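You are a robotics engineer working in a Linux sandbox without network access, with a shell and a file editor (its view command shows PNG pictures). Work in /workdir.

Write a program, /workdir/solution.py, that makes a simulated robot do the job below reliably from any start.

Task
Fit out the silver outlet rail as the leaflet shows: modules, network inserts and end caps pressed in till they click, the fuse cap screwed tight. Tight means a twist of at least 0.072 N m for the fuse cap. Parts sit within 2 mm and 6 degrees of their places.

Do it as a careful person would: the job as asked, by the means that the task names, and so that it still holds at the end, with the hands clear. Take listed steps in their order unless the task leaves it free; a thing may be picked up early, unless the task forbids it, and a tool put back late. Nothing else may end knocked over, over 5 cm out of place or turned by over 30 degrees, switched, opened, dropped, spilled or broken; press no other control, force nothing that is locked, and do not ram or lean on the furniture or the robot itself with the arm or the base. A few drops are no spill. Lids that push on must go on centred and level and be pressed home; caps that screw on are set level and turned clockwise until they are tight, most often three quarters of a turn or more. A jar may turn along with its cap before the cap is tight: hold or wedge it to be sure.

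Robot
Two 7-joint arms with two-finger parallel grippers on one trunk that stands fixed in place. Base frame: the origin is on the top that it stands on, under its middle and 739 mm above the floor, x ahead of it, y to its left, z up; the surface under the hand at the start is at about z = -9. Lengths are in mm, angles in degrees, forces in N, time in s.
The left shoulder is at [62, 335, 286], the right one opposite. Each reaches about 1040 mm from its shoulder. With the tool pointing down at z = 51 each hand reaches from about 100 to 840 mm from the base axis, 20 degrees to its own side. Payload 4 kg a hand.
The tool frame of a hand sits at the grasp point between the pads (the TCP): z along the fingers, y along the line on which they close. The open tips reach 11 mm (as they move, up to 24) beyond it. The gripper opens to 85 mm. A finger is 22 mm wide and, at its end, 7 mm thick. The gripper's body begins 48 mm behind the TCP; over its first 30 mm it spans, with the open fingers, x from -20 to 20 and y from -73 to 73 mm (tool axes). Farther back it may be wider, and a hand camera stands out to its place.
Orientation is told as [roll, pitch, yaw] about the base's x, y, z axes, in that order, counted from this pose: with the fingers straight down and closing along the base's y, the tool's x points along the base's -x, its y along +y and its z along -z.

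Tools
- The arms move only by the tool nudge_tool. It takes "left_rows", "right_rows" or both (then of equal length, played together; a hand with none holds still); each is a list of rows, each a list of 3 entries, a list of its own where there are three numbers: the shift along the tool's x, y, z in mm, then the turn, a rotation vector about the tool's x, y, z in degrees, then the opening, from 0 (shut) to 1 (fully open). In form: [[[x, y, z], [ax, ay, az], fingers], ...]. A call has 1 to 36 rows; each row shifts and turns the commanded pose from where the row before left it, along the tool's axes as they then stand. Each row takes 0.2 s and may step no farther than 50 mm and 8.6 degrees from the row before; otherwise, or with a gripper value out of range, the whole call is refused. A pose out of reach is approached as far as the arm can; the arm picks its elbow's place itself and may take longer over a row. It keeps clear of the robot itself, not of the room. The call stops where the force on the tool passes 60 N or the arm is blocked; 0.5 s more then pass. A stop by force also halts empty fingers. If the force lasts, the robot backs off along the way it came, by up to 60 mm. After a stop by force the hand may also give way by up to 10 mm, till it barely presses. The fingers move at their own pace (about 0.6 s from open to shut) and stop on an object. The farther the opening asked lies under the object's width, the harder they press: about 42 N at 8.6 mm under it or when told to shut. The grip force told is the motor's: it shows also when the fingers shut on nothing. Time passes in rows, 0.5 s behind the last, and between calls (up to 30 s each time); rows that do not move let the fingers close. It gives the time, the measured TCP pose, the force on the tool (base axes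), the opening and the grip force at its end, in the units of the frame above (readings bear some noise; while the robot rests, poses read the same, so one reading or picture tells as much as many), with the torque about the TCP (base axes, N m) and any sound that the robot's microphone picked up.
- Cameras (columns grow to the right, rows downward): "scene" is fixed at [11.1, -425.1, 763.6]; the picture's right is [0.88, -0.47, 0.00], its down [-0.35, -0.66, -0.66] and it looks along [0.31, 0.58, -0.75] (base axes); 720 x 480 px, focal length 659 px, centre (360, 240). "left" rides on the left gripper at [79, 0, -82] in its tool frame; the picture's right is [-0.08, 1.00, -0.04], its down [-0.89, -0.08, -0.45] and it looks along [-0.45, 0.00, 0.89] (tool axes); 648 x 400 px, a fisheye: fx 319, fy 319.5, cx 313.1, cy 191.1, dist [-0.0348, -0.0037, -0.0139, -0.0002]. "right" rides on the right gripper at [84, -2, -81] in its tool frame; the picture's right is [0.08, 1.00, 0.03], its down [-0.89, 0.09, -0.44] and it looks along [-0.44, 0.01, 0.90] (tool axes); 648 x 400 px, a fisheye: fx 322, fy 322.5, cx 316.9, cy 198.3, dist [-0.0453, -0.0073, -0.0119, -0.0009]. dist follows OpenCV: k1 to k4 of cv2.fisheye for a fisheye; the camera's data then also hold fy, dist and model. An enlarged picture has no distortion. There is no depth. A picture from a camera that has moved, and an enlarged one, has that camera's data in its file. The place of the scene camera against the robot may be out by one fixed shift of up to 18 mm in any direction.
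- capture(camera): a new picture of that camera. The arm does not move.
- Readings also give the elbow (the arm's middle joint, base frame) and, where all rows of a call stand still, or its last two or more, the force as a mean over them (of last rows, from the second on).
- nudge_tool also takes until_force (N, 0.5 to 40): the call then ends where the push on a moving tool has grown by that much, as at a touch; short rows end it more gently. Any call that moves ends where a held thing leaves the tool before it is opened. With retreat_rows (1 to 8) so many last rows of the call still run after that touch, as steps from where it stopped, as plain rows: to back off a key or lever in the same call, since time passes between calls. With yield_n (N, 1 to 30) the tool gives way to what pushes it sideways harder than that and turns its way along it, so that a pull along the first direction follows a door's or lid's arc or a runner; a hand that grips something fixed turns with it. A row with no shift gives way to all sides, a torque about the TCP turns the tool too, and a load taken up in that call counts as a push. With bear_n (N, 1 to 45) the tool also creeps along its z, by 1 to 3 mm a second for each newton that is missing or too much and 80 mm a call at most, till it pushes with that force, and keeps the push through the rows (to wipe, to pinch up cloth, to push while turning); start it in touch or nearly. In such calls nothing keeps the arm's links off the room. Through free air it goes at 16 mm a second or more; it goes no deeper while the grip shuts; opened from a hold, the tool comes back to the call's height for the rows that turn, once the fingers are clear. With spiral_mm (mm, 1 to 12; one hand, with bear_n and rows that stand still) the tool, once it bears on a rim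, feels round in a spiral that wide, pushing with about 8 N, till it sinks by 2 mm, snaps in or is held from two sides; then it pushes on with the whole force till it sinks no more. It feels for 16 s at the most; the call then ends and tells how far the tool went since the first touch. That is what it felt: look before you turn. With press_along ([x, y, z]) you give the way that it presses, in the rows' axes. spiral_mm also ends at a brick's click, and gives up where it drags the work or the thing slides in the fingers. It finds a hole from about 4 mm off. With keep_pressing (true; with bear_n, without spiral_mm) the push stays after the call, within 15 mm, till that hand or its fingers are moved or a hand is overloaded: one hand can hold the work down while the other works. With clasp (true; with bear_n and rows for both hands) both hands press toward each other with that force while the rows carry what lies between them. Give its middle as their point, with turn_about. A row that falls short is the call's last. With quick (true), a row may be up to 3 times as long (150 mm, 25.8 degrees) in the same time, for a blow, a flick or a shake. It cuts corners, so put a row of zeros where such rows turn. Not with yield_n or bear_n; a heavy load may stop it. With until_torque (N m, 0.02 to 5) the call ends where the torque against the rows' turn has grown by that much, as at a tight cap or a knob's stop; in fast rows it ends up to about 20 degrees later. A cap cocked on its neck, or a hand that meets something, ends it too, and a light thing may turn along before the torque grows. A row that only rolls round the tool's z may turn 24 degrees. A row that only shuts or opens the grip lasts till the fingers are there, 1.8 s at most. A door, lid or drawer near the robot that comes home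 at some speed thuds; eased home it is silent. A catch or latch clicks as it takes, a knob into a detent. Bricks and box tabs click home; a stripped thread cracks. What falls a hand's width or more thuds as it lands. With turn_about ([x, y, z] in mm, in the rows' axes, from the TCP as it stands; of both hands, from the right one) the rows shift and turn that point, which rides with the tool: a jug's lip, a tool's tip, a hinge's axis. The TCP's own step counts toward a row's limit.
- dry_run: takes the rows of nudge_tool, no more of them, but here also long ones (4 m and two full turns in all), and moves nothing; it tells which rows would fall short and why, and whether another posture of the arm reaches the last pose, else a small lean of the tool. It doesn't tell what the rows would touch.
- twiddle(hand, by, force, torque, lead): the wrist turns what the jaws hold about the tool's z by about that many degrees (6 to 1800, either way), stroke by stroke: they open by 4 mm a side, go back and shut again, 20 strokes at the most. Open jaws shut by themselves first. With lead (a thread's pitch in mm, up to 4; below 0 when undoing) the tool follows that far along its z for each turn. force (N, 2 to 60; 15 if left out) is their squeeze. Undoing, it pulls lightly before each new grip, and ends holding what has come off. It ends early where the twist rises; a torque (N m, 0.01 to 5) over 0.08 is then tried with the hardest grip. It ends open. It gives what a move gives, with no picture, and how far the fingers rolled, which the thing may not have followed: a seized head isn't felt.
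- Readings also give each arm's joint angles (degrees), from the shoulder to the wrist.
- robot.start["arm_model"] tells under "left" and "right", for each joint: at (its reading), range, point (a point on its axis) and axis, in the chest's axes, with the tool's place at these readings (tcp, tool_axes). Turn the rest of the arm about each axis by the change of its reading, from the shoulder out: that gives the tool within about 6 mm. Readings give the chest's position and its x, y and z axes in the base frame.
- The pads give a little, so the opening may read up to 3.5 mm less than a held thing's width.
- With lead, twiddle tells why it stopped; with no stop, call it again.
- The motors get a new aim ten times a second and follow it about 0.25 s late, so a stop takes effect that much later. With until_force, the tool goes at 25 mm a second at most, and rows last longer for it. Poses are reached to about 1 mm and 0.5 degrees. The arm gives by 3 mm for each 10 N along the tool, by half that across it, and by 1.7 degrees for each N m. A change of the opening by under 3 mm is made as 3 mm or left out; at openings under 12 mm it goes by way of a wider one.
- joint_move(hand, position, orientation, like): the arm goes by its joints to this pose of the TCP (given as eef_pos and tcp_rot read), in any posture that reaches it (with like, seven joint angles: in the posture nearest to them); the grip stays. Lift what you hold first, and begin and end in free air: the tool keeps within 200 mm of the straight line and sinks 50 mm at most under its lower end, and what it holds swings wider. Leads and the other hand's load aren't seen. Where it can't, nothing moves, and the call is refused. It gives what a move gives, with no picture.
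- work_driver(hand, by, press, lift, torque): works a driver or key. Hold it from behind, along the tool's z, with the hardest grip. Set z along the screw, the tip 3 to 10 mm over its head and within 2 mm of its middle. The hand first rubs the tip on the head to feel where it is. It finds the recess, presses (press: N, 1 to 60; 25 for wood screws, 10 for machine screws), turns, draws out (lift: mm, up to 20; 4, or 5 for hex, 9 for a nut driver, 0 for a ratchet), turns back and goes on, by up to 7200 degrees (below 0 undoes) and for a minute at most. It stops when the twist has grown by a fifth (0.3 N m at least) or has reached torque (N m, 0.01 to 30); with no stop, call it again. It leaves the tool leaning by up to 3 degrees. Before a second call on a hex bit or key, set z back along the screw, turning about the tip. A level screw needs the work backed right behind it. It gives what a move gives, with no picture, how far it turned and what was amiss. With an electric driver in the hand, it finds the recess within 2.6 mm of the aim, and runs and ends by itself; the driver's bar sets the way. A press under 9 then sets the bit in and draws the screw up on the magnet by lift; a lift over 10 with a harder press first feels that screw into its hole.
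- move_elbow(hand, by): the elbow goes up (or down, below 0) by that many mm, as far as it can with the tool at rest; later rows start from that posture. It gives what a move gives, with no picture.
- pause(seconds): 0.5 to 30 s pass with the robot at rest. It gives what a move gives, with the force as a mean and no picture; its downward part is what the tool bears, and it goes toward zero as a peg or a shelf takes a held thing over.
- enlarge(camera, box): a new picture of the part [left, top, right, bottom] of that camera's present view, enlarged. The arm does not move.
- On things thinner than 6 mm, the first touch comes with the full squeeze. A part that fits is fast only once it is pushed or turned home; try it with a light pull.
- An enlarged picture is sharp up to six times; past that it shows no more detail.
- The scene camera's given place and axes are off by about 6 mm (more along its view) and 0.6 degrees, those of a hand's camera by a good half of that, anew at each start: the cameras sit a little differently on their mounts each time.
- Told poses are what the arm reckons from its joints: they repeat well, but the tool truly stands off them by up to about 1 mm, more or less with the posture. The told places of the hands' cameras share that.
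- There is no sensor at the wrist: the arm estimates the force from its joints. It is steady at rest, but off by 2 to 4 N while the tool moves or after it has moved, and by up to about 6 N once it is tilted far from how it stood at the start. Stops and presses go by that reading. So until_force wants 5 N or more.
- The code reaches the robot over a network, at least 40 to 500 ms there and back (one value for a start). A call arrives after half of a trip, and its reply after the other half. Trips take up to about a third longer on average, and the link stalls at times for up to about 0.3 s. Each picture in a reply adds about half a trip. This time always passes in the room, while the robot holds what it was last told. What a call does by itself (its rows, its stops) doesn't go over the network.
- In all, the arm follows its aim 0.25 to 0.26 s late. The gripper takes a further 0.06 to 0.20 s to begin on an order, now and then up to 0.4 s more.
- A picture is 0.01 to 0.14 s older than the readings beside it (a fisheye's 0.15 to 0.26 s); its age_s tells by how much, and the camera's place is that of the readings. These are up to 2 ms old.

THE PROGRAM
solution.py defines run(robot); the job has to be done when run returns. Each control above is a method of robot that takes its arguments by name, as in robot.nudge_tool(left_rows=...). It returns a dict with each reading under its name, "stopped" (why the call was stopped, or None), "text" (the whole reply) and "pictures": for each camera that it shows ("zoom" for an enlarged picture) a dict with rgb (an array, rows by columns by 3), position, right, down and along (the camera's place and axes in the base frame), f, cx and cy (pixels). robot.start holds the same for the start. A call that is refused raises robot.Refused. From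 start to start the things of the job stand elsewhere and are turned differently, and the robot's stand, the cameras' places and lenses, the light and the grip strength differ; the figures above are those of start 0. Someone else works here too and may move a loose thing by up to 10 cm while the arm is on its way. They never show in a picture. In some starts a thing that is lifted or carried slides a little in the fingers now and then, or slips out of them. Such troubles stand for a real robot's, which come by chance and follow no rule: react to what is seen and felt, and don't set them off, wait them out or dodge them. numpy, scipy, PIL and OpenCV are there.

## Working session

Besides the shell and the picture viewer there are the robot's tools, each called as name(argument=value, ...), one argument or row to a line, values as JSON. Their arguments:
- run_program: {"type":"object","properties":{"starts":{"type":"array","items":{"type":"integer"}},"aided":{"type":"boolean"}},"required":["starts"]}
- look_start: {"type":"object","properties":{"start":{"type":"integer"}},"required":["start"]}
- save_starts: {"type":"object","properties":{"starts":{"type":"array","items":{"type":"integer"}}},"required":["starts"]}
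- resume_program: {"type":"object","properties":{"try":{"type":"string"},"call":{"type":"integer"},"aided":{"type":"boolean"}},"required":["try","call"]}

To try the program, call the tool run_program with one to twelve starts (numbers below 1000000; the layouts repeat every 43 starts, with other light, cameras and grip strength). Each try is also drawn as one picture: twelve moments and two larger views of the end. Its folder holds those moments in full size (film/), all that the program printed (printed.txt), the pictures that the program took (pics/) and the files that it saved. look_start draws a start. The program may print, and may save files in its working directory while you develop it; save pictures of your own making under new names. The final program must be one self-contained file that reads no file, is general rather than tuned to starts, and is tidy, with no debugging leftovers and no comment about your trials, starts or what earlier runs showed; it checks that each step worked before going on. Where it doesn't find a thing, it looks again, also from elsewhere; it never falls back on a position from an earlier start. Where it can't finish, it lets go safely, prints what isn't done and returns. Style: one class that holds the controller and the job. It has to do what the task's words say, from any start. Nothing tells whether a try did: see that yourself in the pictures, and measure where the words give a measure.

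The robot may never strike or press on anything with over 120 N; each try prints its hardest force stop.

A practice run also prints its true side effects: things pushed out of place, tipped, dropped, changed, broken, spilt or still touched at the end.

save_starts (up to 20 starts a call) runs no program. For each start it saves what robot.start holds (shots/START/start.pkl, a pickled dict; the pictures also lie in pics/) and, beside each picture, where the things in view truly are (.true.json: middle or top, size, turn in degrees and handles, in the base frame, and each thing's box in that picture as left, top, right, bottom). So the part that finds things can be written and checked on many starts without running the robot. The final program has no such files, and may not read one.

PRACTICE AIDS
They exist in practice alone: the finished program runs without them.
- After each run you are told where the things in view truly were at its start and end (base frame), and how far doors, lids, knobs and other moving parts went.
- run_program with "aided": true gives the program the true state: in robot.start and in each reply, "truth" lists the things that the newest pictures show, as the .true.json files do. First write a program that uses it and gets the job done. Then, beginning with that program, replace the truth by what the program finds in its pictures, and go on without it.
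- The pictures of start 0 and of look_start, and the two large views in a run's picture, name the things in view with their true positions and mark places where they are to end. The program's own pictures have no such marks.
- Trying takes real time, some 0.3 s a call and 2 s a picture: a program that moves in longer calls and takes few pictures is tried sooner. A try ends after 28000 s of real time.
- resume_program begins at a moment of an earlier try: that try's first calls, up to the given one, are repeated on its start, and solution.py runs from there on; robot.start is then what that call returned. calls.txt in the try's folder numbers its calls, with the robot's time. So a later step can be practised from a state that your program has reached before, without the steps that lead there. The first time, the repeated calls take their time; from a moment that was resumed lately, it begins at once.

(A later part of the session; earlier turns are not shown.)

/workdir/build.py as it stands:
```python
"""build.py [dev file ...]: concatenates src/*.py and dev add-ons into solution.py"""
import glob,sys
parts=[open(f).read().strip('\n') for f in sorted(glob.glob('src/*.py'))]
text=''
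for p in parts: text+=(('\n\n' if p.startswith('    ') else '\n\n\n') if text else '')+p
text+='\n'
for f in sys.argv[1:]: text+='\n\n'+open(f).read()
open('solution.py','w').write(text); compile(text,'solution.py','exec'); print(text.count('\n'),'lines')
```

```bash
cd /workdir && cat src/o_planning.py src/p_handling.py src/q_job.py
```

```text
    # ----- Planning -----

    def pick_costs(self, part, start, hold, memo):
        """For each place of a hold, what it costs to take a part that lies so, and the opening to come with."""
        key = start.tobytes(), id(hold)
        if key not in memo:
            tool, shifts = start @ frame(axes=hold.axes), hold.places @ start[:3, :3].T
            things, extras = self.things(part) + self.room, np.array([15, 9, 5.5])
            costs = np.array([tightness(room_for(tool, shifts, [hold.width, hold.width + extra], things)) + 8 / extra
                              for extra in extras])
            memo[key] = hold.costs + costs.min(0), hold.width + extras[costs.argmin(0)]
        return memo[key]

    def leave_costs(self, part, end, hold, seat):
        """For each place of a hold, what it costs to leave a part so, and whether the hold can press it home."""
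        tool, shifts = end @ frame(axes=hold.axes), hold.places @ end[:3, :3].T
        things, openings = self.things(part) + self.room, [hold.width - 2, hold.width + LETTING_GO]
        home = tightness(room_for(tool, shifts, openings, things))
        if not seat:
            return home, np.zeros(len(home), bool)
        firm = (hold.levers < 2.5) & (hold.areas > (0 if part.shape.round else 120)) & (tool[2, 2] < -0.98)
        home = np.where(firm, home, np.inf)
        short = 1.2 + tightness(room_for(tool, shifts + Z * (seat.stand - 1.5), openings, things))
        return np.minimum(home, short), home < short

    def effort(self, hand, take, leave, opening, memo):
        """How much trouble it is for an arm to come down to one pose and then to another."""
        sets = [self.joints(hand)[None]]
        for tool in (take, leave):
            key = hand, tool.round(1).tobytes()
            if key not in memo:
                memo[key] = self.postures(hand, descent(tool, 60), gripper_boxes(opening))
            if len(memo[key]) == 0:
                return np.inf
            sets.append(memo[key])
        there, onward = (cdist(a * JOINT_COST, b * JOINT_COST) for a, b in itertools.pairwise(sets))
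        changeover = 0.4 * (OTHER[hand] not in self.parked)
        return (there.T / 500 + onward / 200).min() + changeover + sum(1.5 / len(joints) for joints in sets[1:])

    def plan_carry(self, part, start, ends, seat, memo):
        """The best way to take a part from one pose to one of some others, or None."""
        options = [(lean_cost(start[:3, :3] @ hold.axes), hold) for hold in part.holds]
        options = [(cost + 1.3 * lean_cost(end[:3, :3] @ hold.axes), hold, end)
                   for cost, hold in options if cost < np.inf for end in ends]
        plans = [Record(cost=np.inf)]
        for cost, hold, end in sorted(options, key=lambda option: option[0]):
            if cost + 2.5 >= min(plan.cost for plan in plans) or len(plans) > 40:
                break
            if not spread_out(hold) or self.pick_costs(part, start, hold, memo)[0].min() == np.inf:
                continue
            taking, openings = self.pick_costs(part, start, hold, memo)
            leaving, presses = self.leave_costs(part, end, hold, seat)
            index = np.argmin(taking + leaving)
            grip, cost = frame(hold.places[index], hold.axes), cost + taking[index] + leaving[index]
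            for hand in MIRROR if cost < np.inf else ():
                total = cost + self.effort(hand, start @ grip, end @ grip, openings[index], memo)
                if total < np.inf:
                    plans.append(Record(cost=total + 1.5 * self.failures.count((hand, id(hold))), hand=hand, hold=hold,
                                        grip=grip, opening=openings[index], end=end, seat=seat, presses=presses[index]))
        return min(plans[1:], key=lambda plan: plan.cost, default=None)

    def free_rests(self, part, toward):
        """Poses in which a part could be set down, on level ground in the open, best near a point."""
        inner, outer = ([box([-270 - rim, -130 - rim, -9], [270 + rim, 130 + rim, 9])] for rim in (-38, 45))
        grid = np.mgrid[-420:301:15, -240:181:15, 0:1].reshape(3, -1).T
        points = apply(self.board, grid[(distance_to(inner, grid) < 0) | (distance_to(outer, grid) > 0)] * self.scale)
        points[:, 2] = self.ground(points)
        openness = distance_to(self.things(part)[1:] + self.room[1:] + self.shunned, points + Z * 8)
        merit = np.minimum(openness, 110) - np.linalg.norm(points - toward, axis=1) / 6
        spots = []
        for index in np.argsort(-merit):
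            if openness[index] > part.shape.radius + 14 and points[index, 0] > 110 and all(
                    np.linalg.norm(points[index] - spot) > 90 for spot in spots):
                spots.append(points[index])
        rests = resting_poses(part.shape)
        return [[shifted(yawed(yaw) @ rest, spot) for spot in spots[:7]
                 for yaw in sorted(range(0, 360, 30), key=lambda yaw: apart(yawed(yaw) @ rest, part.pose)[1])]
                for rest in (rests[:2] + rests[3:] if part.shape.round else rests)]

    def plan_seating(self, part, start, seat, memo):
        ends = [self.rail @ frame(seat.place) @ yawed(yaw) for yaw in range(0, 360, 45 if part.shape.round else 180)]
        return self.plan_carry(part, start, ends, seat, memo)

    def plan_detour(self, part, seat, memo):
        """A way to set a part down so that it can be fitted from there, or else at least somewhere in the open."""
        fallback = None
        for rests in self.free_rests(part, (part.pose[:3, 3] + apply(self.rail, seat.place)) / 2):
            for rest in rests:
                plan = self.plan_carry(part, part.pose, [rest], None, memo)
                if plan and (seat.kind != part.kind or self.plan_seating(part, rest, seat, memo)):
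                    return plan
                fallback = fallback or plan
        return fallback

    def next_carry(self, part, seat):
        """What to carry next, and how: the part to its seat, the part to a better place, or a neighbour away."""
        memo = {}
        plan = self.plan_seating(part, part.pose, seat, memo) or self.plan_detour(part, seat, memo)
        if plan:
            return part, plan
        loose = [other for other in self.parts if other.known and not other.seat and other is not part]
        for other in sorted(loose, key=lambda other: apart(other.pose, part.pose)[0]):
            plan = apart(other.pose, part.pose)[0] < 100 and self.plan_detour(other, seat, memo)
            if plan:
                return other, plan
        part.known = False
        raise Setback('no hand can take it')
    # ----- Handling -----

    def pick(self, part, plan):
        """Takes a part up, after a last look at it from just above."""
        hand = plan.hand
        self.park(OTHER[hand])
        self.asked[hand] = plan.opening
        self.travel(hand, descent(part.pose @ plan.grip))
        sighting = self.resight(part, [self.photo(hand, apply(part.pose, part.shape.middle), 60)])
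        if sighting.credible:
            part.pose = sighting.pose
        elif not any(apart(part.pose, pose)[0] < 4 for pose in self.doubted):
            part.known = False
            self.doubted.append(part.pose)
            raise Setback('it is not where it was')
        above, tool = descent(part.pose @ plan.grip)
        self.move(hand, [above])
        part.known = False
        if self.feel(hand, tool) > 2.5:
            raise Setback('something is in the way of the fingers')
        self.set_fingers(hand, plan.hold.width - 12 if plan.hold.width > 25 else 0)
        if not -5 < self.opening(hand) - plan.hold.width < 3:
            raise Setback('the fingers did not close on it')
        self.load[hand] = placed(part.shape.boxes, inverse(plan.grip))
        self.move(hand, [shifted(tool, way_up(tool) * 10), above], 15)

    def let_go(self, hand, width):
        """Opens the fingers just enough and draws them up and clear."""
        self.load[hand] = []
        self.relax(hand)
        self.set_fingers(hand, width + LETTING_GO)
        self.withdraw(hand)

    def set_down(self, part, plan):
        """Stands a held part on the board or the bench."""
        hand = plan.hand
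        self.travel(hand, descent(plan.end @ plan.grip))
        view = self.photo(hand, apply(self.tool(hand) @ inverse(plan.grip), part.shape.middle), 45)
        plan.grip = self.grip_seen(hand, part, plan.grip, view)
        self.move(hand, descent(plan.end @ plan.grip)[:1])
        if self.feel(hand, shifted(plan.end @ plan.grip, -2 * Z)) > 6:
            self.shunned.append(box([-25] * 3, [25] * 3, plan.end))
            raise Setback('the place to set it down is taken')
        self.let_go(hand, plan.hold.width)
        part.pose, part.known, part.certain, part.views = plan.end, True, True, []

    def put_away(self, part, plan):
        """Sets a held part down wherever it can be, when what was planned for it fell through."""
        hand, things = plan.hand, self.things(part) + self.room
        part.pose = self.tool(hand) @ inverse(plan.grip)
        rests = (rest for rests in self.free_rests(part, part.pose[:3, 3]) for rest in rests
                 if lean_cost((rest @ plan.grip)[:3, :3]) < np.inf
                 and room_for(rest @ plan.grip, np.zeros((1, 3)), [plan.hold.width + LETTING_GO], things)[0] > 0
                 and len(self.postures(hand, descent(rest @ plan.grip), gripper_boxes(plan.opening))))
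        for plan.end in itertools.islice(rests, 0, 40, 8):
            if self.load[hand]:
                with contextlib.suppress(Setback):
                    self.withdraw(hand)
                    self.set_down(part, plan)

    def line_up(self, part, plan):
        """Sees how a part sits in the hand over its seat. Gives the tool's pose that has it home."""
        hand, seated = plan.hand, inverse(self.rail) @ plan.end
        for _ in range(3):
            self.travel(hand, [shifted(plan.end @ plan.grip, Z * lift) for lift in (40, plan.seat.stand)])
            before, held = plan.end @ plan.grip, self.tool(hand) @ inverse(plan.grip)
            view = self.photo(hand, (apply(held, part.shape.middle) + apply(plan.end, Z * plan.seat.entry)) / 2, 62)
            plan.grip = self.grip_seen(hand, part, plan.grip, view)
            self.load[hand] = placed(part.shape.boxes, inverse(plan.grip))
            self.refit_rail([view], placed([(middle, half + 2) for middle, half in self.load[hand]], self.tool(hand)))
            plan.end = self.rail @ seated
            if max(apart(before, plan.end @ plan.grip)) < 5:
                break
        return plan.end @ plan.grip

    def set_in(self, part, plan):
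        """Sets a held part into its seat, and presses it home if the hold allows."""
        hand, seat = plan.hand, plan.seat
        for attempt in range(3):
            home = self.line_up(part, plan)
            lifts = np.arange(0, seat.entry, 0.5)
            gaps = room_for(home, np.outer(lifts, Z), [plan.hold.width - 2], self.things(part) + self.room)
            lowest_lift = lifts[gaps > 0.4].min(initial=seat.entry)
            if lowest_lift > seat.stand + 1:
                raise Setback('it has shifted too far in the fingers')
            self.move(hand, [shifted(home, Z * (self.tool(hand) - home)[2, 3])])
            mouth = shifted(home, Z * (seat.entry + 3))
            if self.feel(hand, mouth) < 1.5:
                self.settle(hand, mouth)
                self.feel(hand, shifted(home, Z * lowest_lift), 2)
            if attempt and abs((self.tool(hand) - home)[2, 3] - seat.entry) < 3:
                self.bear(hand, 8, spiral_mm=3)
            if (self.tool(hand) - home)[2, 3] < seat.entry - 4:
                seat.done = plan.presses and lowest_lift == 0 and not part.shape.round and self.click(hand)
                part.seat = seat
                return self.let_go(hand, plan.hold.width)
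            self.withdraw(hand)
        raise Setback('it does not go in')

    def click(self, hand):
        """Presses down harder and harder until a click is heard."""
        for force in (18, 32, 45):
            self.bear(hand, force)
            if self.heard_click():
                return True
        self.play(hand, [(-1.2 * self.tool(hand)[2, :3], np.zeros(3))] * 2)
        return self.heard_click()

    def carry(self, part, plan):
        """Takes a part where the plan says. Whatever happens, the hand ends empty and clear."""
        hand = plan.hand
        try:
            self.pick(part, plan)
            if plan.seat:
                self.set_in(part, plan)
            else:
                self.set_down(part, plan)
        except Setback:
            self.failures.append((hand, id(plan.hold)))
            if self.load[hand]:
                self.put_away(part, plan)
            if not part.known and not part.seat:
                part.pose = self.tool(hand) @ inverse(plan.grip)
            if self.asked[hand] < plan.hold.width:
                self.let_go(hand, max(plan.hold.width, self.opening(hand)))
            self.withdraw(hand)
            raise

    def come_over(self, part, tools, opening):
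        """Brings a hand over the first of some tool poses that has room and can be reached. Gives both."""
        things = self.things(part) + self.room
        for tool in tools:
            for hand in self.hands() if room_for(tool, np.zeros((1, 3)), [opening], things)[0] > 1.5 else ():
                if len(self.postures(hand, descent(tool, 30), gripper_boxes(opening))) > 1:
                    with contextlib.suppress(Setback):
                        self.park(OTHER[hand])
                        self.set_fingers(hand, opening)
                        self.travel(hand, descent(tool, 30))
                        return hand, tool
        raise Setback('no hand gets to its seat')

    def press_home(self, part):
        """Presses a part that stands in its seat with the fingertips, either side of its face."""
        top = self.pose_of(part) @ frame(Z * (MODULE_HEIGHT * self.scale if part.kind in PITCHES
                                               else 2 * part.shape.middle[2]))
        opening = 0 if part.kind == 'insert' else 33 * self.scale
        tools = [top @ frame(X * aside, tool_axes(yaw, tilt))
                 @ frame([np.sign(tilt) * PAD_WIDTH / 2, 0, -tip_reach(opening)])
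                 for tilt in (0, 10, -10, 20, -20, 30, -30, 40) for yaw in range(0, 360, 180 if opening else 90)
                 for aside in (0, -3, 3)]
        here = self.tool(self.hands()[0])
        hand, tool = self.come_over(part, sorted(tools, key=lambda tool: 20 * angle_between(tool[:3, 2], -Z)
                                                 + round(apart(tool, here)[1])), opening)
        self.feel(hand, shifted(tool, Z * (part.seat.entry + 3)))
        self.feel(hand, shifted(tool, -3 * Z), 3)
        if (self.tool(hand) - tool)[2, 3] < part.seat.entry - 2.5:
            part.seat.done = self.heard_click() or self.click(hand) or (self.tool(hand) - tool)[2, 3] < 1.5
        self.relax(hand)
        self.withdraw(hand)

    def screw_tight(self, part):
        """Turns the fuse cap clockwise until the twist rises."""
        width = 2 * part.shape.boxes[1][1][0]
        knob = apply(self.pose_of(part), Z * (11.7 * self.scale + 5.5 + tip_reach(width)))
        yaw = heading(-self.tool(self.hands()[0])[:3, 0])
        tools = [frame(knob, tool_axes(yaw + around)) for around in (0, 60, -60, 120, -120, 180)]
        hand, tool = self.come_over(part, tools, width + 10)
        if self.feel(hand, tool) < 2:
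            self.settle(hand, tool)
            for _ in range(4):
                self.command('twiddle', hand=hand, by=720, force=25, torque=0.1, lead=1.5)
                if 'twist' in self.state['text']:
                    part.seat.done = True
                    break
        self.withdraw(hand)
    # ----- The job -----

    def advance(self, seat):
        """Takes the next step toward having a seat's part home."""
        part = next((part for part in self.parts if part.seat is seat), None)
        if part and part.shape.round:
            return self.screw_tight(part)
        if part:
            return self.press_home(part)
        place = self.rail @ frame(seat.place)
        part = min((part for part in self.parts if part.kind == seat.kind and not part.seat),
                   key=lambda part: (not part.known, apart(part.pose, place)[0]))
        if not part.known:
            self.look_for(part)
        if not part.certain:
            self.examine(part)
        if part.known:
            self.carry(*self.next_carry(part, seat))

    def fit_out(self):
        self.survey()
        for seat in self.seats:
            for _ in range(9):
                if not seat.done:
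                    try:
                        self.advance(seat)
                    except Setback as setback:
                        print(f'{seat.kind}: {setback}')
        for hand in MIRROR:
            self.park(hand)


def run(robot):
    RailFitter(robot).fit_out()
```

```bash
cd /workdir && cat src/d_arm.py src/e_room.py src/f_holds.py
```

```text
# ---------------------------------------------------------------------------------------------
# The arms. Joint angles come as rows of seven, many postures at a time.
# ---------------------------------------------------------------------------------------------

MIRROR = {'left': np.array([1, 1, 1]), 'right': np.array([1, -1, 1])}
OTHER = {'left': 'right', 'right': 'left'}
SENSES = {'left': np.array([-1, 1, 1, 1, 1, 1, 1]), 'right': np.array([1, 1, -1, 1, -1, 1, -1])}
JOINT_RANGE = np.array([175, 126, 175, 145, 175, 117, 175])
JOINT_COST = np.array([1, 1, 1, 1, 0.6, 0.6, 0.2])
JOINT_RESERVE = np.array([7, 7, 7, 3, 7, 5, 7])
SHOULDER = np.array([60.0, 330.0, 285.8])
UPPER_ARM, FOREARM, HAND, ELBOW_RADIUS = 420.8, 314.3, 309.5, 85.0
LINKS = [(Z, [0, 5.4, 0]), (Y, [0, 6.4, UPPER_ARM / 2]), (Z, [0, -6.4, UPPER_ARM / 2]), (Y, [0, -6.4, FOREARM]),
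         (Z, [0, 0, 0]), (Y, [0, 0, 0]), (Z, [0, 0, HAND])]
HALF_TURN = np.diag([-1.0, -1.0, 1.0])
WIDEST = 85.0
GIVE = np.array([0.15, 0.15, 0.3])


def tip_reach(opening):
    """How far the fingertips stand out beyond the TCP."""
    return np.sqrt(57.5 ** 2 - (opening / 2 - 5.7) ** 2) - 33


def gripper_boxes(opening):
    """A hand in its tool frame: the two pads, the fingers behind them, the body and the camera."""
    tip, half = tip_reach(opening), opening / 2
    fingers = [(11, half, half + 7.5, tip, tip - 38), (14, half - 2, half + 24, tip - 33, tip - 48),
               (20, half - 12, half + 33, tip - 44, -92)]
    return [box([-x, side * inner, front], [x, side * outer, back])
            for x, inner, outer, front, back in fingers for side in (-1, 1)] + [
        box([-30, -38, -62], [30, 38, -100]), box([-38, -38, -100], [38, 38, -300]),
        box([-56, -15, -85], [-32, 15, -123]), box([60, -24, -76], [105, 24, -122]),
        box([38, -47, -143], [82, 47, -167])]


def spins(axis, angles):
    cross, angles = np.cross(np.eye(3), axis), np.radians(angles)[:, None, None]
    return np.eye(3) + np.sin(angles) * cross + (1 - np.cos(angles)) * (cross @ cross)


def arm_chain(hand, joints):
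    """For each posture, the joints' places and axes and the tool's pose."""
    place, axes = np.tile(SHOULDER * MIRROR[hand], (len(joints), 1)), np.eye(3)
    pivots, hinges = [], []
    for (axis, link), angles in zip(LINKS, (joints * SENSES[hand]).T):
        axes = axes @ spins(axis, angles)
        pivots.append(place)
        hinges.append(axes @ axis)
        place = place + axes @ (link * MIRROR[hand])
    tools = np.tile(np.eye(4), (len(joints), 1, 1))
    tools[:, :3, :3], tools[:, :3, 3] = axes @ HALF_TURN, place
    return np.stack(pivots, 1), np.stack(hinges, 1) * SENSES[hand][:, None], tools


def follow(hand, joints, pose):
    """The postures that reach a nearby pose with the least joint motion, and which of them do."""
    for _ in range(3):
        pivots, hinges, tools = arm_chain(hand, joints)
        miss = np.hstack([(pose - tools)[:, :3, 3] / 300,
                          Rotation.from_matrix(pose[:3, :3] @ tools[:, :3, :3].swapaxes(1, 2)).as_rotvec()])
        rates = np.concatenate([np.cross(hinges, tools[:, None, :3, 3] - pivots) / 300, hinges], 2)
        step = rates @ np.linalg.solve(rates.swapaxes(1, 2) @ rates + 1e-4 * np.eye(6), miss[..., None])
        joints = joints + np.degrees(step[..., 0]).clip(-25, 25)
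    return joints, np.abs(miss).max(1) < 0.005


def postures_for(hand, pose):
    """Postures that about reach a pose, with the elbow all around its circle."""
    wrist = pose[:3, 3] - HAND * pose[:3, 2] - SHOULDER * MIRROR[hand]
    span = np.linalg.norm(wrist)
    if not 245 < span < 715:
        return np.zeros((0, 7))
    bend = np.degrees(np.arccos((span ** 2 - UPPER_ARM ** 2 - FOREARM ** 2) / (2 * UPPER_ARM * FOREARM)))
    rise = np.degrees(np.arccos((span ** 2 + UPPER_ARM ** 2 - FOREARM ** 2) / (2 * UPPER_ARM * span)))
    aim = turn(Z * np.degrees(np.arctan2(wrist[1], wrist[0]))) @ turn(Y * angle_between(Z, wrist))
    upper = aim @ spins(Z, np.arange(-105, 106, 10)) @ turn(Y * -rise)
    rest = (upper @ turn(Y * bend)).swapaxes(1, 2) @ pose[:3, :3] @ HALF_TURN

    def both_ways(matrices):
        angles = Rotation.from_matrix(matrices).as_euler('ZYZ', degrees=True)
        return angles, (angles * [1, -1, 1] + [360, 180, 360]) % 360 - 180

    return np.vstack([np.column_stack([shoulder, np.full(len(upper), bend), hand_end])
                      for shoulder in both_ways(upper) for hand_end in both_ways(rest)]) * SENSES[hand]


def leeway(hand, joints, obstacles, carried):
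    """For each posture, what there is to spare around the arm and the hand, in the joints and in the tool's lean.

    carried is the boxes that ride with the tool. The figures are scaled to be about as worrying
    as so many mm at the elbow.
    """
    pivots, _, tools = arm_chain(hand, joints)
    shoulder, elbow, wrist, tip = pivots[:, 1], pivots[:, 3], pivots[:, 4], tools[:, :3, 3]
    balls = [(elbow, ELBOW_RADIUS), (wrist, 72)]
    balls += [(shoulder + (elbow - shoulder) * share, 68) for share in (0.4, 0.55, 0.7, 0.85)]
    balls += [(elbow + (wrist - elbow) * share, 64) for share in (0.2, 0.35, 0.5, 0.65, 0.8)]
    balls += [(wrist + (tip - wrist) * share, 55) for share in (0.2, 0.4, 0.6)]
    corners = np.vstack([apply(middle, CORNERS * half) for middle, half in carried])
    corners = corners @ tools[:, :3, :3].swapaxes(1, 2) + tip[:, None]
    centres, radii = zip(*balls)
    return np.column_stack([(distance_to(obstacles, np.stack(centres, 1)) - radii).min(1),
                            8 * distance_to(obstacles, corners).min(1),
                            3 * (JOINT_RANGE - JOINT_RESERVE - np.abs(joints)).min(1), 3 * (joints[:, 3] - 25),
                            300 * (-tools[:, 2, 2] - 0.4)])


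def elbow_range(hand, joints, obstacles):
    """A test of which postures an arm can get to from this one, since the shelf may pen its elbow in."""
    cells = np.mgrid[-180:181:3, -180:181:3].reshape(2, -1).T
    elbows = arm_chain(hand, np.pad(cells, [(0, 0), (0, 5)]))[0][:, 3]
    free = distance_to(obstacles, elbows) > ELBOW_RADIUS + 4
    free &= (np.abs(cells) < (JOINT_RANGE - JOINT_RESERVE)[:2]).all(1)
    labels = cv2.connectedComponents(np.uint8(free).reshape(121, 121), connectivity=4)[1]
    pen = labels == labels.flat[np.argmin(np.linalg.norm(cells - joints[:2], axis=1) + 1000 * ~free)]
    pen, bent_back = cv2.dilate(np.uint8(pen), np.ones((3, 3))) > 0, not pen[:, 60:].any()

    def attainable(postures):
        inside = pen[tuple(np.round(postures[:, :2] / 3 + 60).astype(int).T)]
        return inside & (postures[:, 2] * joints[2] > 0) if bent_back else inside

    return attainable


def track(hand, joints, poses, gauge):
    """Of postures about at the first pose, those that can go on through the rest, and their leeway."""
    starts, spare = None, np.full(len(joints), 1e3)
    for pose in [poses[0]] + [step for a, b in itertools.pairwise(poses) for step in poses_between(a, b, 40, 10)]:
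        if len(joints) == 0:
            return joints, spare
        joints, reached = follow(hand, joints, pose)
        spare = np.minimum(spare, gauge(joints))
        good = reached & (spare >= 0)
        starts, joints, spare = (joints if starts is None else starts)[good], joints[good], spare[good]
    return starts, spare


def arm_boxes(hand, joints, opening):
    """The boxes that an arm fills in one posture."""
    pivots, _, tools = arm_chain(hand, joints[None])
    boxes = placed(gripper_boxes(opening), tools[0])
    for start, end, radius in ((pivots[0, 1], pivots[0, 3], 55), (pivots[0, 3], pivots[0, 4], 48)):
        boxes.append(box([-radius] * 3, [radius, radius, np.linalg.norm(end - start) + radius],
                         frame(start, align(Z, end - start))))
    return boxes


def find_way(start, goals, is_free, random, rounds):
    """Postures with free straight lines between them, from start to one of the goals, or None.

    Where no single line does, two trees of postures grow toward each other.
    """
    def open_line(a, b):
        line = np.linspace(a, b, int(np.abs(a - b).max() / 2.5) + 2)
        return is_free(line[::6]).all() and is_free(line).all()

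    def branch(tree, index):
        return [] if index < 0 else branch(tree, tree.parents[index]) + [tree.nodes[index]]

    def straightened(way):
        if len(way) < 3:
            return way
        ahead = next(index for index in range(len(way) - 1, 0, -1) if index == 1 or open_line(way[0], way[index]))
        return way[:1] + straightened(way[ahead:])

    for goal in goals:
        if open_line(start, goal):
            return [start, goal]
    trees = [Record(nodes=nodes, parents=[-1] * len(nodes)) for nodes in (start[None], goals)]
    for tree, other in [trees, trees[::-1]] * rounds:
        aims = np.vstack([random.choice(other.nodes, 10), random.uniform(-JOINT_RANGE, JOINT_RANGE, (20, 7))])
        aims[:, 3] = np.abs(aims[:, 3])
        nearest = cdist(aims * JOINT_COST, tree.nodes * JOINT_COST).argmin(1)
        lines = np.linspace(tree.nodes[nearest], tree.nodes[nearest] + 36 * unit(aims - tree.nodes[nearest]), 8)[1:]
        grown = is_free(lines.reshape(-1, 7)).reshape(7, -1).all(0)
        if grown.any():
            spans = cdist(lines[-1, grown] * JOINT_COST, other.nodes * JOINT_COST)
            ours, theirs = np.add(np.unravel_index(spans.argmin(), spans.shape), [len(tree.nodes), 0])
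            tree.nodes, tree.parents = np.vstack([tree.nodes, lines[-1, grown]]), [*tree.parents, *nearest[grown]]
            if open_line(tree.nodes[ours], other.nodes[theirs]):
                way = branch(tree, ours) + branch(other, theirs)[::-1]
                return straightened(way if tree is trees[0] else way[::-1])
    return None

def fixtures(bench):
    """The bench, its walls, its shelf and brackets, the shirt beside the board, and the robot's stand.

    The bench's frame lies on its top, under the board's middle.
    """
    spans = [([-1500, -1200, -200], [900, 400, -1]), ([-1500, -41, 705], [900, 400, 800]),
             ([690, -900, 0], [900, 900, 1200]), ([-1500, 395, 0], [900, 600, 1200]),
             ([305, -160, 0], [580, 170, 60]), ([335, -120, 0], [560, 140, 145])]
    slope = bench @ frame([0, 20, 705], turn(X * -26))
    brackets = [box([x - 35, 0, 0], [x + 35, 460, 150], slope) for x in (-520, 520)]
    stand = [box([-20, -20, 0], [20, 20, 900]), box([-95, -55, 0], [95, 55, 130]), box([-40, -50, 770], [120, 50, 950])]
    stand += [box((SHOULDER - [50, 50, 290]) * side, (SHOULDER + [50, 50, 45]) * side) for side in MIRROR.values()]
    return [box(low, high, bench) for low, high in spans] + brackets + stand

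# ---------------------------------------------------------------------------------------------
# Holds. A hold is a pair of a part's faces and the tool's axes in the part's frame.
# ---------------------------------------------------------------------------------------------

PAD_WIDTH, LEAST_GAP, LETTING_GO = 22.0, 1.3, 6.0
LEANS = (0, 10, 20, 30, 35, 40, 45, 50, 55, 60, 70, 80)


def holds_of(kind, shape):
    """The holds that a part offers. The switch is never taken by its rocker."""
    blocks = [(middle[:3, 3], half) for middle, half in shape.boxes if half[2] > 4]
    if shape.round:
        faces = [(blocks[1][0], blocks[1][1] * [0.45, 1, 1], 1)]
    else:
        faces = [(centre, half, axis) for centre, half in blocks for axis in (0, 1)]
    if kind != 'black':
        faces.append((shape.middle, np.append(blocks[0][1][:2], shape.middle[2]), 2))
    holds = []
    for (centre, half, axis), spin, quarter, lean, sense in itertools.product(
            faces, range(0, 180, 30) if shape.round else [0], range(0, 360, 90), LEANS, (-1, 1)):
        closing = np.eye(3)[axis]
        along = turn(closing * (quarter + lean)) @ np.roll(closing, 1)
        axes = turn(Z * spin) @ np.column_stack([np.cross(sense * closing, along), sense * closing, along])
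        holds.append(Record(face=frame(centre, turn(Z * spin)), extent=half * (1 - closing), width=2 * half[axis],
                            axes=axes, wider=[other for other in shape.boxes if other[1][axis] > half[axis] + 0.5],
                            places=None))
    return holds


def spread_out(hold):
    """Works out where the TCP may be in a hold, how much of the part the pads then touch, and how poor that is."""
    def lattice(margin):
        counts = (hold.extent > 0) * np.round((hold.extent + margin) / 1.5)
        return apply(hold.face, 1.5 * np.mgrid[tuple(slice(-count, count + 1) for count in counts)].reshape(3, -1).T)

    if hold.places is None:
        aside, _, along = hold.axes.T
        face, tips = lattice(-0.75), lattice(5)
        tips = tips[(np.abs((tips - hold.face[:3, 3]) @ aside) < 16) & (tips @ along < (face @ along).min() + 30)]
        touching = np.abs(face @ aside - (tips @ aside)[:, None]) < PAD_WIDTH / 2
        touching = touching * np.clip(((tips @ along)[:, None] - face @ along) / 1.5 + 0.5, 0, 1)
        areas, places = touching.sum(1) * 1.5 ** 2, tips - along * tip_reach(hold.width)
        good = areas > 50
        if hold.wider:
            good &= least_gaps(placed(gripper_boxes(hold.width), frame(axes=hold.axes)), hold.wider, places) > 2
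        hold.places, hold.areas = places[good], areas[good]
        hold.levers = np.linalg.norm((touching[good] @ face[:, :2]), axis=1) / touching[good].sum(1)
        hold.costs = 150 / hold.areas + 0.08 * hold.levers + 0.02 * np.abs((tips[good] - hold.face[:3, 3]) @ aside)
    return len(hold.places) > 0


def lean_cost(axes):
    """How awkward it is to work with the tool's axes so; a camera that hangs low sees poorly."""
    lean = angle_between(axes[:, 2], -Z)
    return np.inf if lean > 63 or abs(axes[2, 1]) > 0.4 else lean / 50 + max(0.0, -axes[2, 0]) / 2


def way_up(tool):
    """The upward direction in which open fingers pass a part's sides."""
    return unit(Z - tool[2, 1] * tool[:3, 1])


def descent(tool, height=40.0):
    return [shifted(tool, way_up(tool) * height), tool]


def room_for(tool, shifts, openings, things):
    """For each shift of a tool's pose, the hand's least gap from things as it comes down to there."""
    hand = [(middle, half + (2.5 if index > 1 else 0)) for opening in openings
            for index, (middle, half) in enumerate(gripper_boxes(opening))]
    return np.min([least_gaps(placed(hand, tool), things, shifts + way_up(tool) * lift) for lift in (0, 12)], 0)


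def tightness(gaps):
    return np.where(gaps < LEAST_GAP, np.inf, 2 / np.clip(gaps, LEAST_GAP, 4) - 0.5)
```

```bash
cd /workdir && cat src/c_vision.py src/c_vision2.py
```

```text
# ---------------------------------------------------------------------------------------------
# Seeing: shapes are searched for by their edges, fitted to them, and judged by edges and colours.
# ---------------------------------------------------------------------------------------------

def make_view(picture, camera=None, blind=()):
    """A picture with its camera's pose and the boxes that block its sight."""
    axes = Rotation.from_matrix(np.column_stack([picture[key] for key in ('right', 'down', 'along')]))
    told = frame(picture['position'], axes.as_matrix())
    return Record(rgb=picture['rgb'], camera=camera, told=told, pose=told, blind=list(blind), cache={}, grey=np.float32([80, 78, 70]),
                  focal=np.array([picture['f'], picture.get('fy', picture['f'])]),
                  centre=np.array([picture['cx'], picture['cy']]) - 0.5, bend=picture.get('dist'))


def project(view, points):
    local = within(view.pose, points)
    if view.bend is None:
        return view.centre + view.focal * local[..., :2] / np.maximum(local[..., 2:], 1.0)
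    angle = np.arctan2(np.linalg.norm(local[..., :2], axis=-1, keepdims=True), local[..., 2:]).clip(0, 1.3)
    bent = angle * (1 + sum(k * angle ** (2 * i + 2) for i, k in enumerate(view.bend)))
    return view.centre + view.focal * unit(local[..., :2]) * bent


def in_sight(view, points, screens=()):
    """Which points lie in the picture with nothing known in front of them."""
    pixels, eye = project(view, points), view.pose[:3, 3]
    seen = ((pixels > 3) & (pixels < np.array(view.rgb.shape[1::-1]) - 4)).all(1)
    seen &= unit(points - eye) @ view.pose[:3, 2] > 0.55
    return seen & ~hidden(view.blind, points, eye) & ~hidden(screens, points, eye, -0.3)


def sample(image, pixels):
    """The image's values at a two-dimensional array of pixel places."""
    return cv2.remap(image, np.float32(pixels), None, cv2.INTER_LINEAR, borderMode=cv2.BORDER_REPLICATE)


def smoothed(view, blur):
    """The picture in logarithmic brightness, so that edges count alike in light and shade."""
    level = max(0, round(2 * np.log2(blur / 0.8)))
    if level not in view.cache:
        view.cache[level] = np.log(cv2.GaussianBlur(np.float32(view.rgb), (0, 0), 0.8 * 2 ** (level / 2)) + 40)
    return view.cache[level]


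def facing_edges(shape, eye):
    """Which of a shape's edge points an eye (in the shape's frame) can see."""
    front = np.einsum('ijk,ik->ij', shape.normals, unit(eye - shape.points)) > 0.02
    seen = np.where(shape.smooth, front[:, 0] != front[:, 1], front.any(1))
    return seen & ~hidden(shape.cores, shape.points, eye, -0.4)


def find_edges(shape, pose, view, reach, screens=()):
    """Looks across each visible edge of a shape, up to reach mm, for the edge in the picture.

    Gives the points, the directions in space in which they were tested, how far along these the
    picture's edges lie, how clear those are (0 to 1) and what length each point stands for.
    """
    eye = view.pose[:3, 3]
    points = apply(pose, shape.points)
    seen = facing_edges(shape, within(pose, eye)) & in_sight(view, points, screens)
    if seen.sum() < 4:
        return None
    points, tangents = points[seen], shape.tangents[seen] @ pose[:3, :3].T
    across = np.cross(unit(points - eye), tangents)
    lengths = shape.lengths[seen] * np.linalg.norm(across, axis=1)
    across = unit(across)
    pixels = project(view, points)
    per_mm, along = project(view, points + across) - pixels, project(view, points + tangents) - pixels
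    zoom = float(np.median(np.linalg.norm(per_mm, axis=1)))
    step = max(reach / 10, 0.5 / zoom)
    count = int(np.ceil(reach / step)) + 2
    offsets = np.arange(-count, count + 1) * step
    blur = max(0.8, 0.8 * step * zoom)
    line = pixels[:, None] + per_mm[:, None] * offsets[:, None]
    strips = [sample(smoothed(view, blur), line + along[:, None] * aside) for aside in (-1, -0.5, 0, 0.5, 1)]
    profile = np.mean(strips, 0)
    change = profile[:, 2:] - profile[:, :-2]
    rising = (shape.bright[seen] @ pose[:3, :3].T * across).sum(1, keepdims=True)
    slope = np.linalg.norm(change, axis=2) / (2 * step * zoom) * (rising * change.sum(2) >= 0)
    skew = np.linalg.norm(strips[3] - strips[1], axis=2)[:, 1:-1]
    strength = slope * np.hypot(blur, 0.9) * 2.5
    peaks = (slope[:, 1:-1] >= slope[:, :-2]) & (slope[:, 1:-1] > slope[:, 2:])
    clear = np.maximum(strength - skew, 0)[:, 1:-1]
    clear = peaks * clear ** 2 / (clear ** 2 + 0.1 ** 2)
    best = (clear * np.exp(-(offsets[2:-2] / reach) ** 2)).argmax(1)
    rows = np.arange(len(points))
    before, at, after = (slope[rows, best + i] for i in range(3))
    gaps = offsets[best + 2] + step * np.clip(0.5 * (after - before) / (2 * at - before - after + 1e-9), -1, 1)
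    return Record(points=points, across=across, gaps=gaps, clear=clear[rows, best], lengths=lengths,
                  zoom=zoom, seen=seen)


def solve_robustly(blocks, founds, tolerance, spread, drift):
    """The step that best closes the found gaps, outliers aside; each unknown's spread draws it back."""
    step = np.zeros(len(spread))
    if not blocks:
        return step
    matrix, gaps = np.vstack(blocks), np.concatenate([found.gaps for found in founds])
    weights = np.concatenate([found.clear * found.lengths for found in founds])
    stiffness = 1 / np.square(spread)
    for width in (3, 2, 1, 1):
        trust = weights / (1 + ((gaps - matrix @ step) / (tolerance * width)) ** 2) ** 2 / (3 * tolerance) ** 2
        step = np.linalg.solve((matrix.T * trust) @ matrix + np.diag(stiffness),
                               (matrix.T * trust) @ gaps - stiffness * drift)
    return step


def motion_rows(found, pivot, axes=np.eye(3)):
    """How the found gaps close with a shift (mm) and a turn (degrees) about a pivot."""
    return np.hstack([found.across @ axes, np.radians(np.cross(found.points - pivot, found.across)) @ axes])


def moved(pose, step, pivot):
    spin = turn(step[3:6])
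    return frame(pivot + step[:3] + spin @ (pose[:3, 3] - pivot), spin @ pose[:3, :3])


def fit_pose(shape, pose, views, reaches, spread, axes=np.eye(3), screens=()):
    """Draws a shape onto the pictures' edges.

    spread tells how far it may well be off along and about the given axes. Each camera may be
    a little off too.
    """
    size = 6 + 3 * len(views)
    spread = np.concatenate([spread, np.full(size - 6, 0.3 if len(views) > 1 else 0.001)])
    drift, basis = np.zeros(size), np.kron(np.eye(2), axes)
    slack = drift[6:].reshape(-1, 3)
    for reach in reaches:
        pivot = apply(pose, shape.middle)
        blocks, founds = [], []
        for i, view in enumerate(views):
            found = find_edges(shape, shifted(pose, slack[i]), view, reach, screens)
            if found:
                block = np.zeros((len(found.gaps), size))
                block[:, :6] = motion_rows(found, pivot, axes)
                block[:, 6 + 3 * i:9 + 3 * i] = found.across
                blocks.append(block)
                founds.append(found)
        step = solve_robustly(blocks, founds, reach / 3, spread, drift)
        drift += step
        pose = moved(pose, basis @ step[:6], pivot)
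    return pose, slack


def calibrate(shape, pose, scale, views, reaches, doubt):
    """Fits a level shape's pose and size together with how each camera sits off its told place.

    doubt is how many mm the shape's height may be off. Corrects the views' poses, and gives the
    shape's pose, its size and the cameras' corrections.
    """
    mounts = {view.camera: inverse(view.told) @ view.pose for view in views}
    columns = {camera: slice(7 + 6 * i, 13 + 6 * i) for i, camera in enumerate(mounts)}
    first = 7 + 6 * len(mounts)
    spread = np.array([30, 30, doubt, 0.03, 0.03, 3, 0.05] + [3, 3, 5, 0.4, 0.4, 0.4] * len(mounts)
                      + [0.3] * 3 * len(views))
    drift = np.zeros(len(spread))
    slack = drift[first:].reshape(-1, 3)
    for camera, mount in mounts.items():
        drift[columns[camera]] = *mount[:3, 3], *turn_of(mount[:3, :3])
    for reach in reaches:
        blocks, founds = [], []
        for i, view in enumerate(views):
            found = find_edges(scaled(shape, scale), shifted(pose, slack[i]), view, reach)
            if found:
                block = np.zeros((len(found.gaps), len(spread)))
                block[:, :6] = motion_rows(found, pose[:3, 3])
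                block[:, 6] = ((found.points - pose[:3, 3]) * found.across).sum(1)
                block[:, columns[view.camera]] = -motion_rows(found, view.pose[:3, 3], view.pose[:3, :3])
                block[:, first + 3 * i:first + 3 * i + 3] = found.across
                blocks.append(block)
                founds.append(found)
        step = solve_robustly(blocks, founds, reach / 3, spread, drift)
        drift += step
        pose, scale = moved(pose, step, pose[:3, 3]), scale * (1 + step[6])
        for camera, column in columns.items():
            mounts[camera] = mounts[camera] @ frame(step[column][:3], turn(step[column][3:]))
        for view in views:
            view.pose = view.told @ mounts[view.camera]
    return pose, scale, mounts


def edge_match(shape, pose, views, tolerance, screens=()):
    """The length of a shape's edges that the pictures bear out, and the length that they ought to show."""
    shown, due = 0.0, 0.0
    for view in views:
        found = find_edges(shape, pose, view, 2 * tolerance, screens)
        if found:
            shown += found.lengths @ (found.clear * np.exp(-(found.gaps / tolerance) ** 2))
            due += found.lengths.sum()
    return shown, due


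def colour_scores(view, samples, shade=0.0):
    """How well samples of a smoothed picture match each colour, measured against the board's grey."""
    red, green, blue = np.moveaxis(np.maximum(np.exp(samples) - 40, 0) / view.grey, -1, 0)
    warm, fresh, peak = red - (green + blue) / 2, 0.866 * (green - blue), np.maximum(np.maximum(red, green), blue)
    hue, brightness = np.degrees(np.arctan2(fresh, warm)), np.log(peak + 0.1) + shade
    vivid = np.clip(np.hypot(warm, fresh) / (peak + 0.15) * 7 - 0.8, 0, 1)
    scores = [vivid * np.exp(-np.square(((hue - middle + 180) % 360 - 180) / width)) for middle, width in HUES.values()]
    return scores + [(1 - vivid) * np.exp(-np.square((brightness - brightness.clip(*span)) / 0.25))
                     for span in SHADES.values()]


def colour_match(shape, pose, views, screens=()):
    """The area of a shape's faces that shows in the right colour, and the area that ought to."""
    shown, due = 0.0, 0.0
    points, normals = apply(pose, shape.spots), shape.facing @ pose[:3, :3].T
    for view in views:
        eye = view.pose[:3, 3]
        areas = shape.patch * (normals * unit(eye - points)).sum(1)
        seen = (areas > 0.15 * shape.patch) & in_sight(view, points, screens)
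        seen &= ~hidden(shape.cores, shape.spots, within(pose, eye), -0.4)
        if seen.any():
            samples = sample(smoothed(view, 0.8), project(view, points[seen])[None])[0]
            scores = np.array(colour_scores(view, samples, 0.55 * (1 - normals[seen, 2].clip(0, 1))))
            shown += areas[seen] @ scores[shape.colours[seen], np.arange(seen.sum())]
            due += areas[seen].sum()
    return shown, due


def judge(shape, pose, views, screens=(), tolerance=1.0):
    """A pose with the shares of its edges and colours that the pictures bear out, and its weight of evidence."""
    edges, edges_due = edge_match(shape, pose, views, tolerance, screens)
    faces, faces_due = colour_match(shape, pose, views, screens)
    edge_share, colour_share = edges / (edges_due + 10), faces / (faces_due + 10)
    return Record(pose=pose, edges=edge_share, colours=colour_share, credible=edge_share > 0.45 and colour_share > 0.5,
                  weight=edges - 0.4 * edges_due + 0.15 * (faces - 0.7 * faces_due))
def make_area(views, corners, margin, cell, known=()):
    """A grid over the bench that spans some points, for a search in what the views show beside known boxes."""
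    low, high = np.min(corners, 0)[:2] - margin, np.max(corners, 0)[:2] + margin
    grid = np.stack(np.meshgrid(*(np.arange(a, b, cell) for a, b in zip(low, high)), [0.0], indexing='ij'), -1)
    masks = [np.ones(view.rgb.shape[:2], np.float32) for view in views]
    for (view, mask), (middle, half) in itertools.product(zip(views, masks), known):
        outline = apply(middle, CORNERS * (half + 1.5))
        if within(view.pose, outline)[:, 2].min() > 10:
            cv2.fillConvexPoly(mask, cv2.convexHull(np.int32(project(view, outline))), 0)
    return Record(views=views, masks=masks, grid=np.float32(grid[:, :, 0]), cell=cell, layers={})


def evidence(area, height):
    """Maps of the area at a height: what speaks for an edge in each of eight directions, and for each colour."""
    level = round(height / (2 * area.cell))
    if level not in area.layers:
        points = area.grid + Z * level * 2 * area.cell
        coarse = points[2::5, 2::5]
        maps = np.zeros((8 + len(COLOURS), *points.shape[:2]), np.float32)
        cover = np.full(points.shape[:2], 0.4, np.float32)
        for view, mask in zip(area.views, area.masks):
            seen = in_sight(view, coarse.reshape(-1, 3)).reshape(coarse.shape[:2])
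            if seen.any():
                distance = np.median(np.linalg.norm(coarse[seen] - view.pose[:3, 3], axis=1))
                seen = cv2.resize(np.float32(seen), points.shape[1::-1])
                rows, columns = (slice(indices.min(), indices.max() + 1) for indices in np.nonzero(seen))
                pixels = project(view, points[rows, columns])
                flat = sample(smoothed(view, 0.6 * area.cell * view.focal[0] / distance), pixels)
                seen = seen[rows, columns] * sample(mask, pixels)
                maps[:, rows, columns] += seen * np.array(edge_maps(flat) + colour_scores(view, flat))
                cover[rows, columns] += seen
        area.layers[level] = maps / cover
    return area.layers[level]


def edge_maps(image):
    along_x, along_y = cv2.Sobel(image, -1, 0, 1) / 3, cv2.Sobel(image, -1, 1, 0) / 3
    xx, yy, xy = ((a * b) @ np.ones(3, np.float32) for a, b in ((along_x, along_x), (along_y, along_y), (along_x, along_y)))
    squares = [np.maximum(float(np.cos(angle)) * (yy - xx) - float(np.sin(angle)) * 2 * xy - (xx + yy) / 2, 0)
               for angle in np.arange(8) * np.pi / 4]
    return [square / (square + 0.1 ** 2) - 0.25 for square in squares]


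def search(shape, poses, area, colour_share, count=1, detail=40):
    """Slides a shape over an area in each of some poses. Gives the best places as (score, pose)."""
    rim = int(max(np.abs(apply(pose, shape.corners)[:, :2]).max() for pose in poses) / area.cell) + 1
    places = area.grid[rim:-rim, rim:-rim]
    rows, columns = places.shape[:2]
    best, which = np.full((rows, columns), -9, np.float32), np.zeros((rows, columns), int)

    def mean_map(points, channels, most):
        total = np.zeros_like(best)
        chosen = np.linspace(0, len(points) - 1, most).astype(int)
        for point, channel in zip(points[chosen], channels[chosen]):
            i, j = rim + round(point[0] / area.cell), rim + round(point[1] / area.cell)
            total += evidence(area, point[2])[channel, i:i + rows, j:j + columns]
        return total / most

    for index, pose in enumerate(poses):
        above, tangents = within(pose, Z * 1e5), shape.tangents @ pose[:3, :3].T
        edges = facing_edges(shape, above) & (np.abs(tangents[:, 2]) < 0.9)
        directions = np.round(np.arctan2(tangents[:, 1], tangents[:, 0]) * 8 / np.pi).astype(int) % 8
        score = mean_map(apply(pose, shape.points[edges]), directions[edges], detail)
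        if colour_share:
            spots = (shape.facing @ pose[2, :3] > 0.5) & ~hidden(shape.cores, shape.spots, above, -0.4)
            score += colour_share * mean_map(apply(pose, shape.spots[spots]), 8 + shape.colours[spots], detail // 2)
        which[score > best] = index
        best = np.maximum(best, score)
    peaks = sorted(zip(*np.nonzero(best >= cv2.dilate(best, np.ones((9, 9))))), key=lambda at: -best[at])
    return [(float(best[at]), shifted(poses[which[at]], places[at])) for at in peaks[:count]]


def board_guesses(view):
    """Poses and sizes that the board may have, by one picture of the whole bench."""
    shape, area = board_shape(), make_area([view], [[180, -300], [440, 240]], 330, 4)
    poses = [yawed(yaw) for yaw in np.arange(-130, -49, 2)]
    found = [(score, pose, scale) for scale in np.arange(0.9, 1.11, 0.02)
             for score, pose in search(scaled(shape, scale), poses, area, 0, 3, 130)]
    guesses = []
    for _, pose, scale in sorted(found, key=lambda guess: -guess[0]):
        if all(apart(pose, other)[0] > 20 for other, _ in guesses):
            guesses.append((pose, scale))
    return guesses[:5]


def find_board(views, guesses):
    """Fits each guess. Gives how well the best one shows (0 to 1), its pose, its size and the cameras' corrections."""
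    shape, results = board_shape(), []
    for pose, scale in guesses:
        copies = [Record(**vars(view)) for view in views]
        pose, scale, mounts = calibrate(shape, pose, scale, copies, [16, 14, 12, 9, 7, 5, 4, 3], 5)
        shown, due = edge_match(scaled(shape, scale), pose, copies, 2)
        results.append((shown / (due + 500), pose, scale, mounts))
    return max(results, key=lambda result: result[0])


def find_leaflet(views, board, known):
    """The leaflet that leans behind the board: how well it shows (0 to 1) and its pose."""
    shape, results = leaflet_shape(), []
    area = make_area(views, apply(board, [[x, y, 0] for x in (-160, 160) for y in (130, 250)]), 230, 3, known)
    area.grid[..., 2] = board[2, 3] - 3
    poses = [frame(axes=board[:3, :3] @ turn(Z * yaw) @ turn(X * 58)) for yaw in np.arange(-12, 12.1, 1.5)]
    for _, pose in search(shape, poses, area, 0, 8, 130):
        pose, _ = fit_pose(shape, pose, views, [8, 6, 4, 3, 2, 2], [8, 8, 2, 2, 0.2, 2], board[:3, :3], known)
        shown, due = edge_match(shape, pose, views, 1.5, known)
        results.append((shown / (due + 300), pose))
    return max(results, key=lambda result: result[0])


def read_order(view, leaflet):
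    """How plainly the leaflet's view from above reads (0 to 1), and the modules that it shows in the bays."""
    def samples(points):
        return sample(smoothed(view, 1.2), project(view, apply(leaflet, PLAN_ON_LEAFLET + points * PLAN_SCALE)))

    kinds, readings = [*PITCHES, 'white'], []
    paper = np.median(samples(np.linspace([-150, -50, 0], [150, -50, 0])[None]), (0, 1))
    lit = Record(grey=(np.exp(paper) - 40) / 2.3)
    fields = np.array([[[x + dx, y, 0] for dx in (-7, 0, 7) for y in (-21, -18, 18, 21)]
                       for x in [x for x, _ in BAYS] + list(TONGUES)])
    misfit = np.array([[PITCHES[kind] != pitch for kind in kinds] for _, pitch in BAYS])
    for shift in itertools.product(range(-36, 37, 3), (-4, 0, 4), [0]):
        scores = np.mean(colour_scores(lit, samples(fields + shift)), 2).T
        table = scores[:len(BAYS), [COLOURS.index(kind) for kind in kinds]] - 9 * misfit
        bays, chosen = linear_sum_assignment(table, maximize=True)
        clarity = np.mean([*table[bays, chosen], *scores[len(BAYS):, COLOURS.index('blue')]])
        readings.append((clarity, [kinds[index] for index in chosen]))
    return max(readings)


def sightings(shape, views, area, others):
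    """The ways in which a part may well lie in an area, clear of other things' boxes, the likeliest first."""
    def is_clear(pose):
        return np.mean(distance_to(others, apply(pose, 0.6 * shape.spots + 0.4 * shape.middle)) < 0) < 0.3

    guesses = []
    for rest, sweep in zip(resting_poses(shape), (90, 360, 0, 90) if shape.round else (180, 360, 360, 180)):
        for first in range(0, sweep, 90):
            poses = [yawed(yaw) @ rest for yaw in range(first, first + 90, 10)]
            guesses += [guess for guess in search(shape, poses, area, 0.5, 12) if is_clear(guess[1])][:4]
    guesses.sort(key=lambda guess: -guess[0])
    found, tried = [], []
    for score, pose in guesses:
        middle = apply(pose, shape.middle)
        crowd = sum(np.linalg.norm(middle - other) < 20 for other in tried)
        if score > max(0.25, guesses[0][0] - 0.25) and len(tried) < 24 and crowd < 8:
            tried.append(middle)
            near = [other for other in others if distance_to([other], middle) < 80]
            showing = [view for view in views if in_sight(view, middle[None])[0]]
            pose, _ = fit_pose(shape, pose, showing, [5, 4, 3, 2, 1.5, 1.2], [4, 4, 3, 6, 6, 10], screens=near)
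            found.append(judge(shape, pose, showing, near))
    return sorted((sighting for sighting in found if sighting.credible and is_clear(sighting.pose)),
                  key=lambda sighting: -sighting.weight)
```

```bash
cd /workdir && python build.py trace.py
```

```text
1786 lines
```

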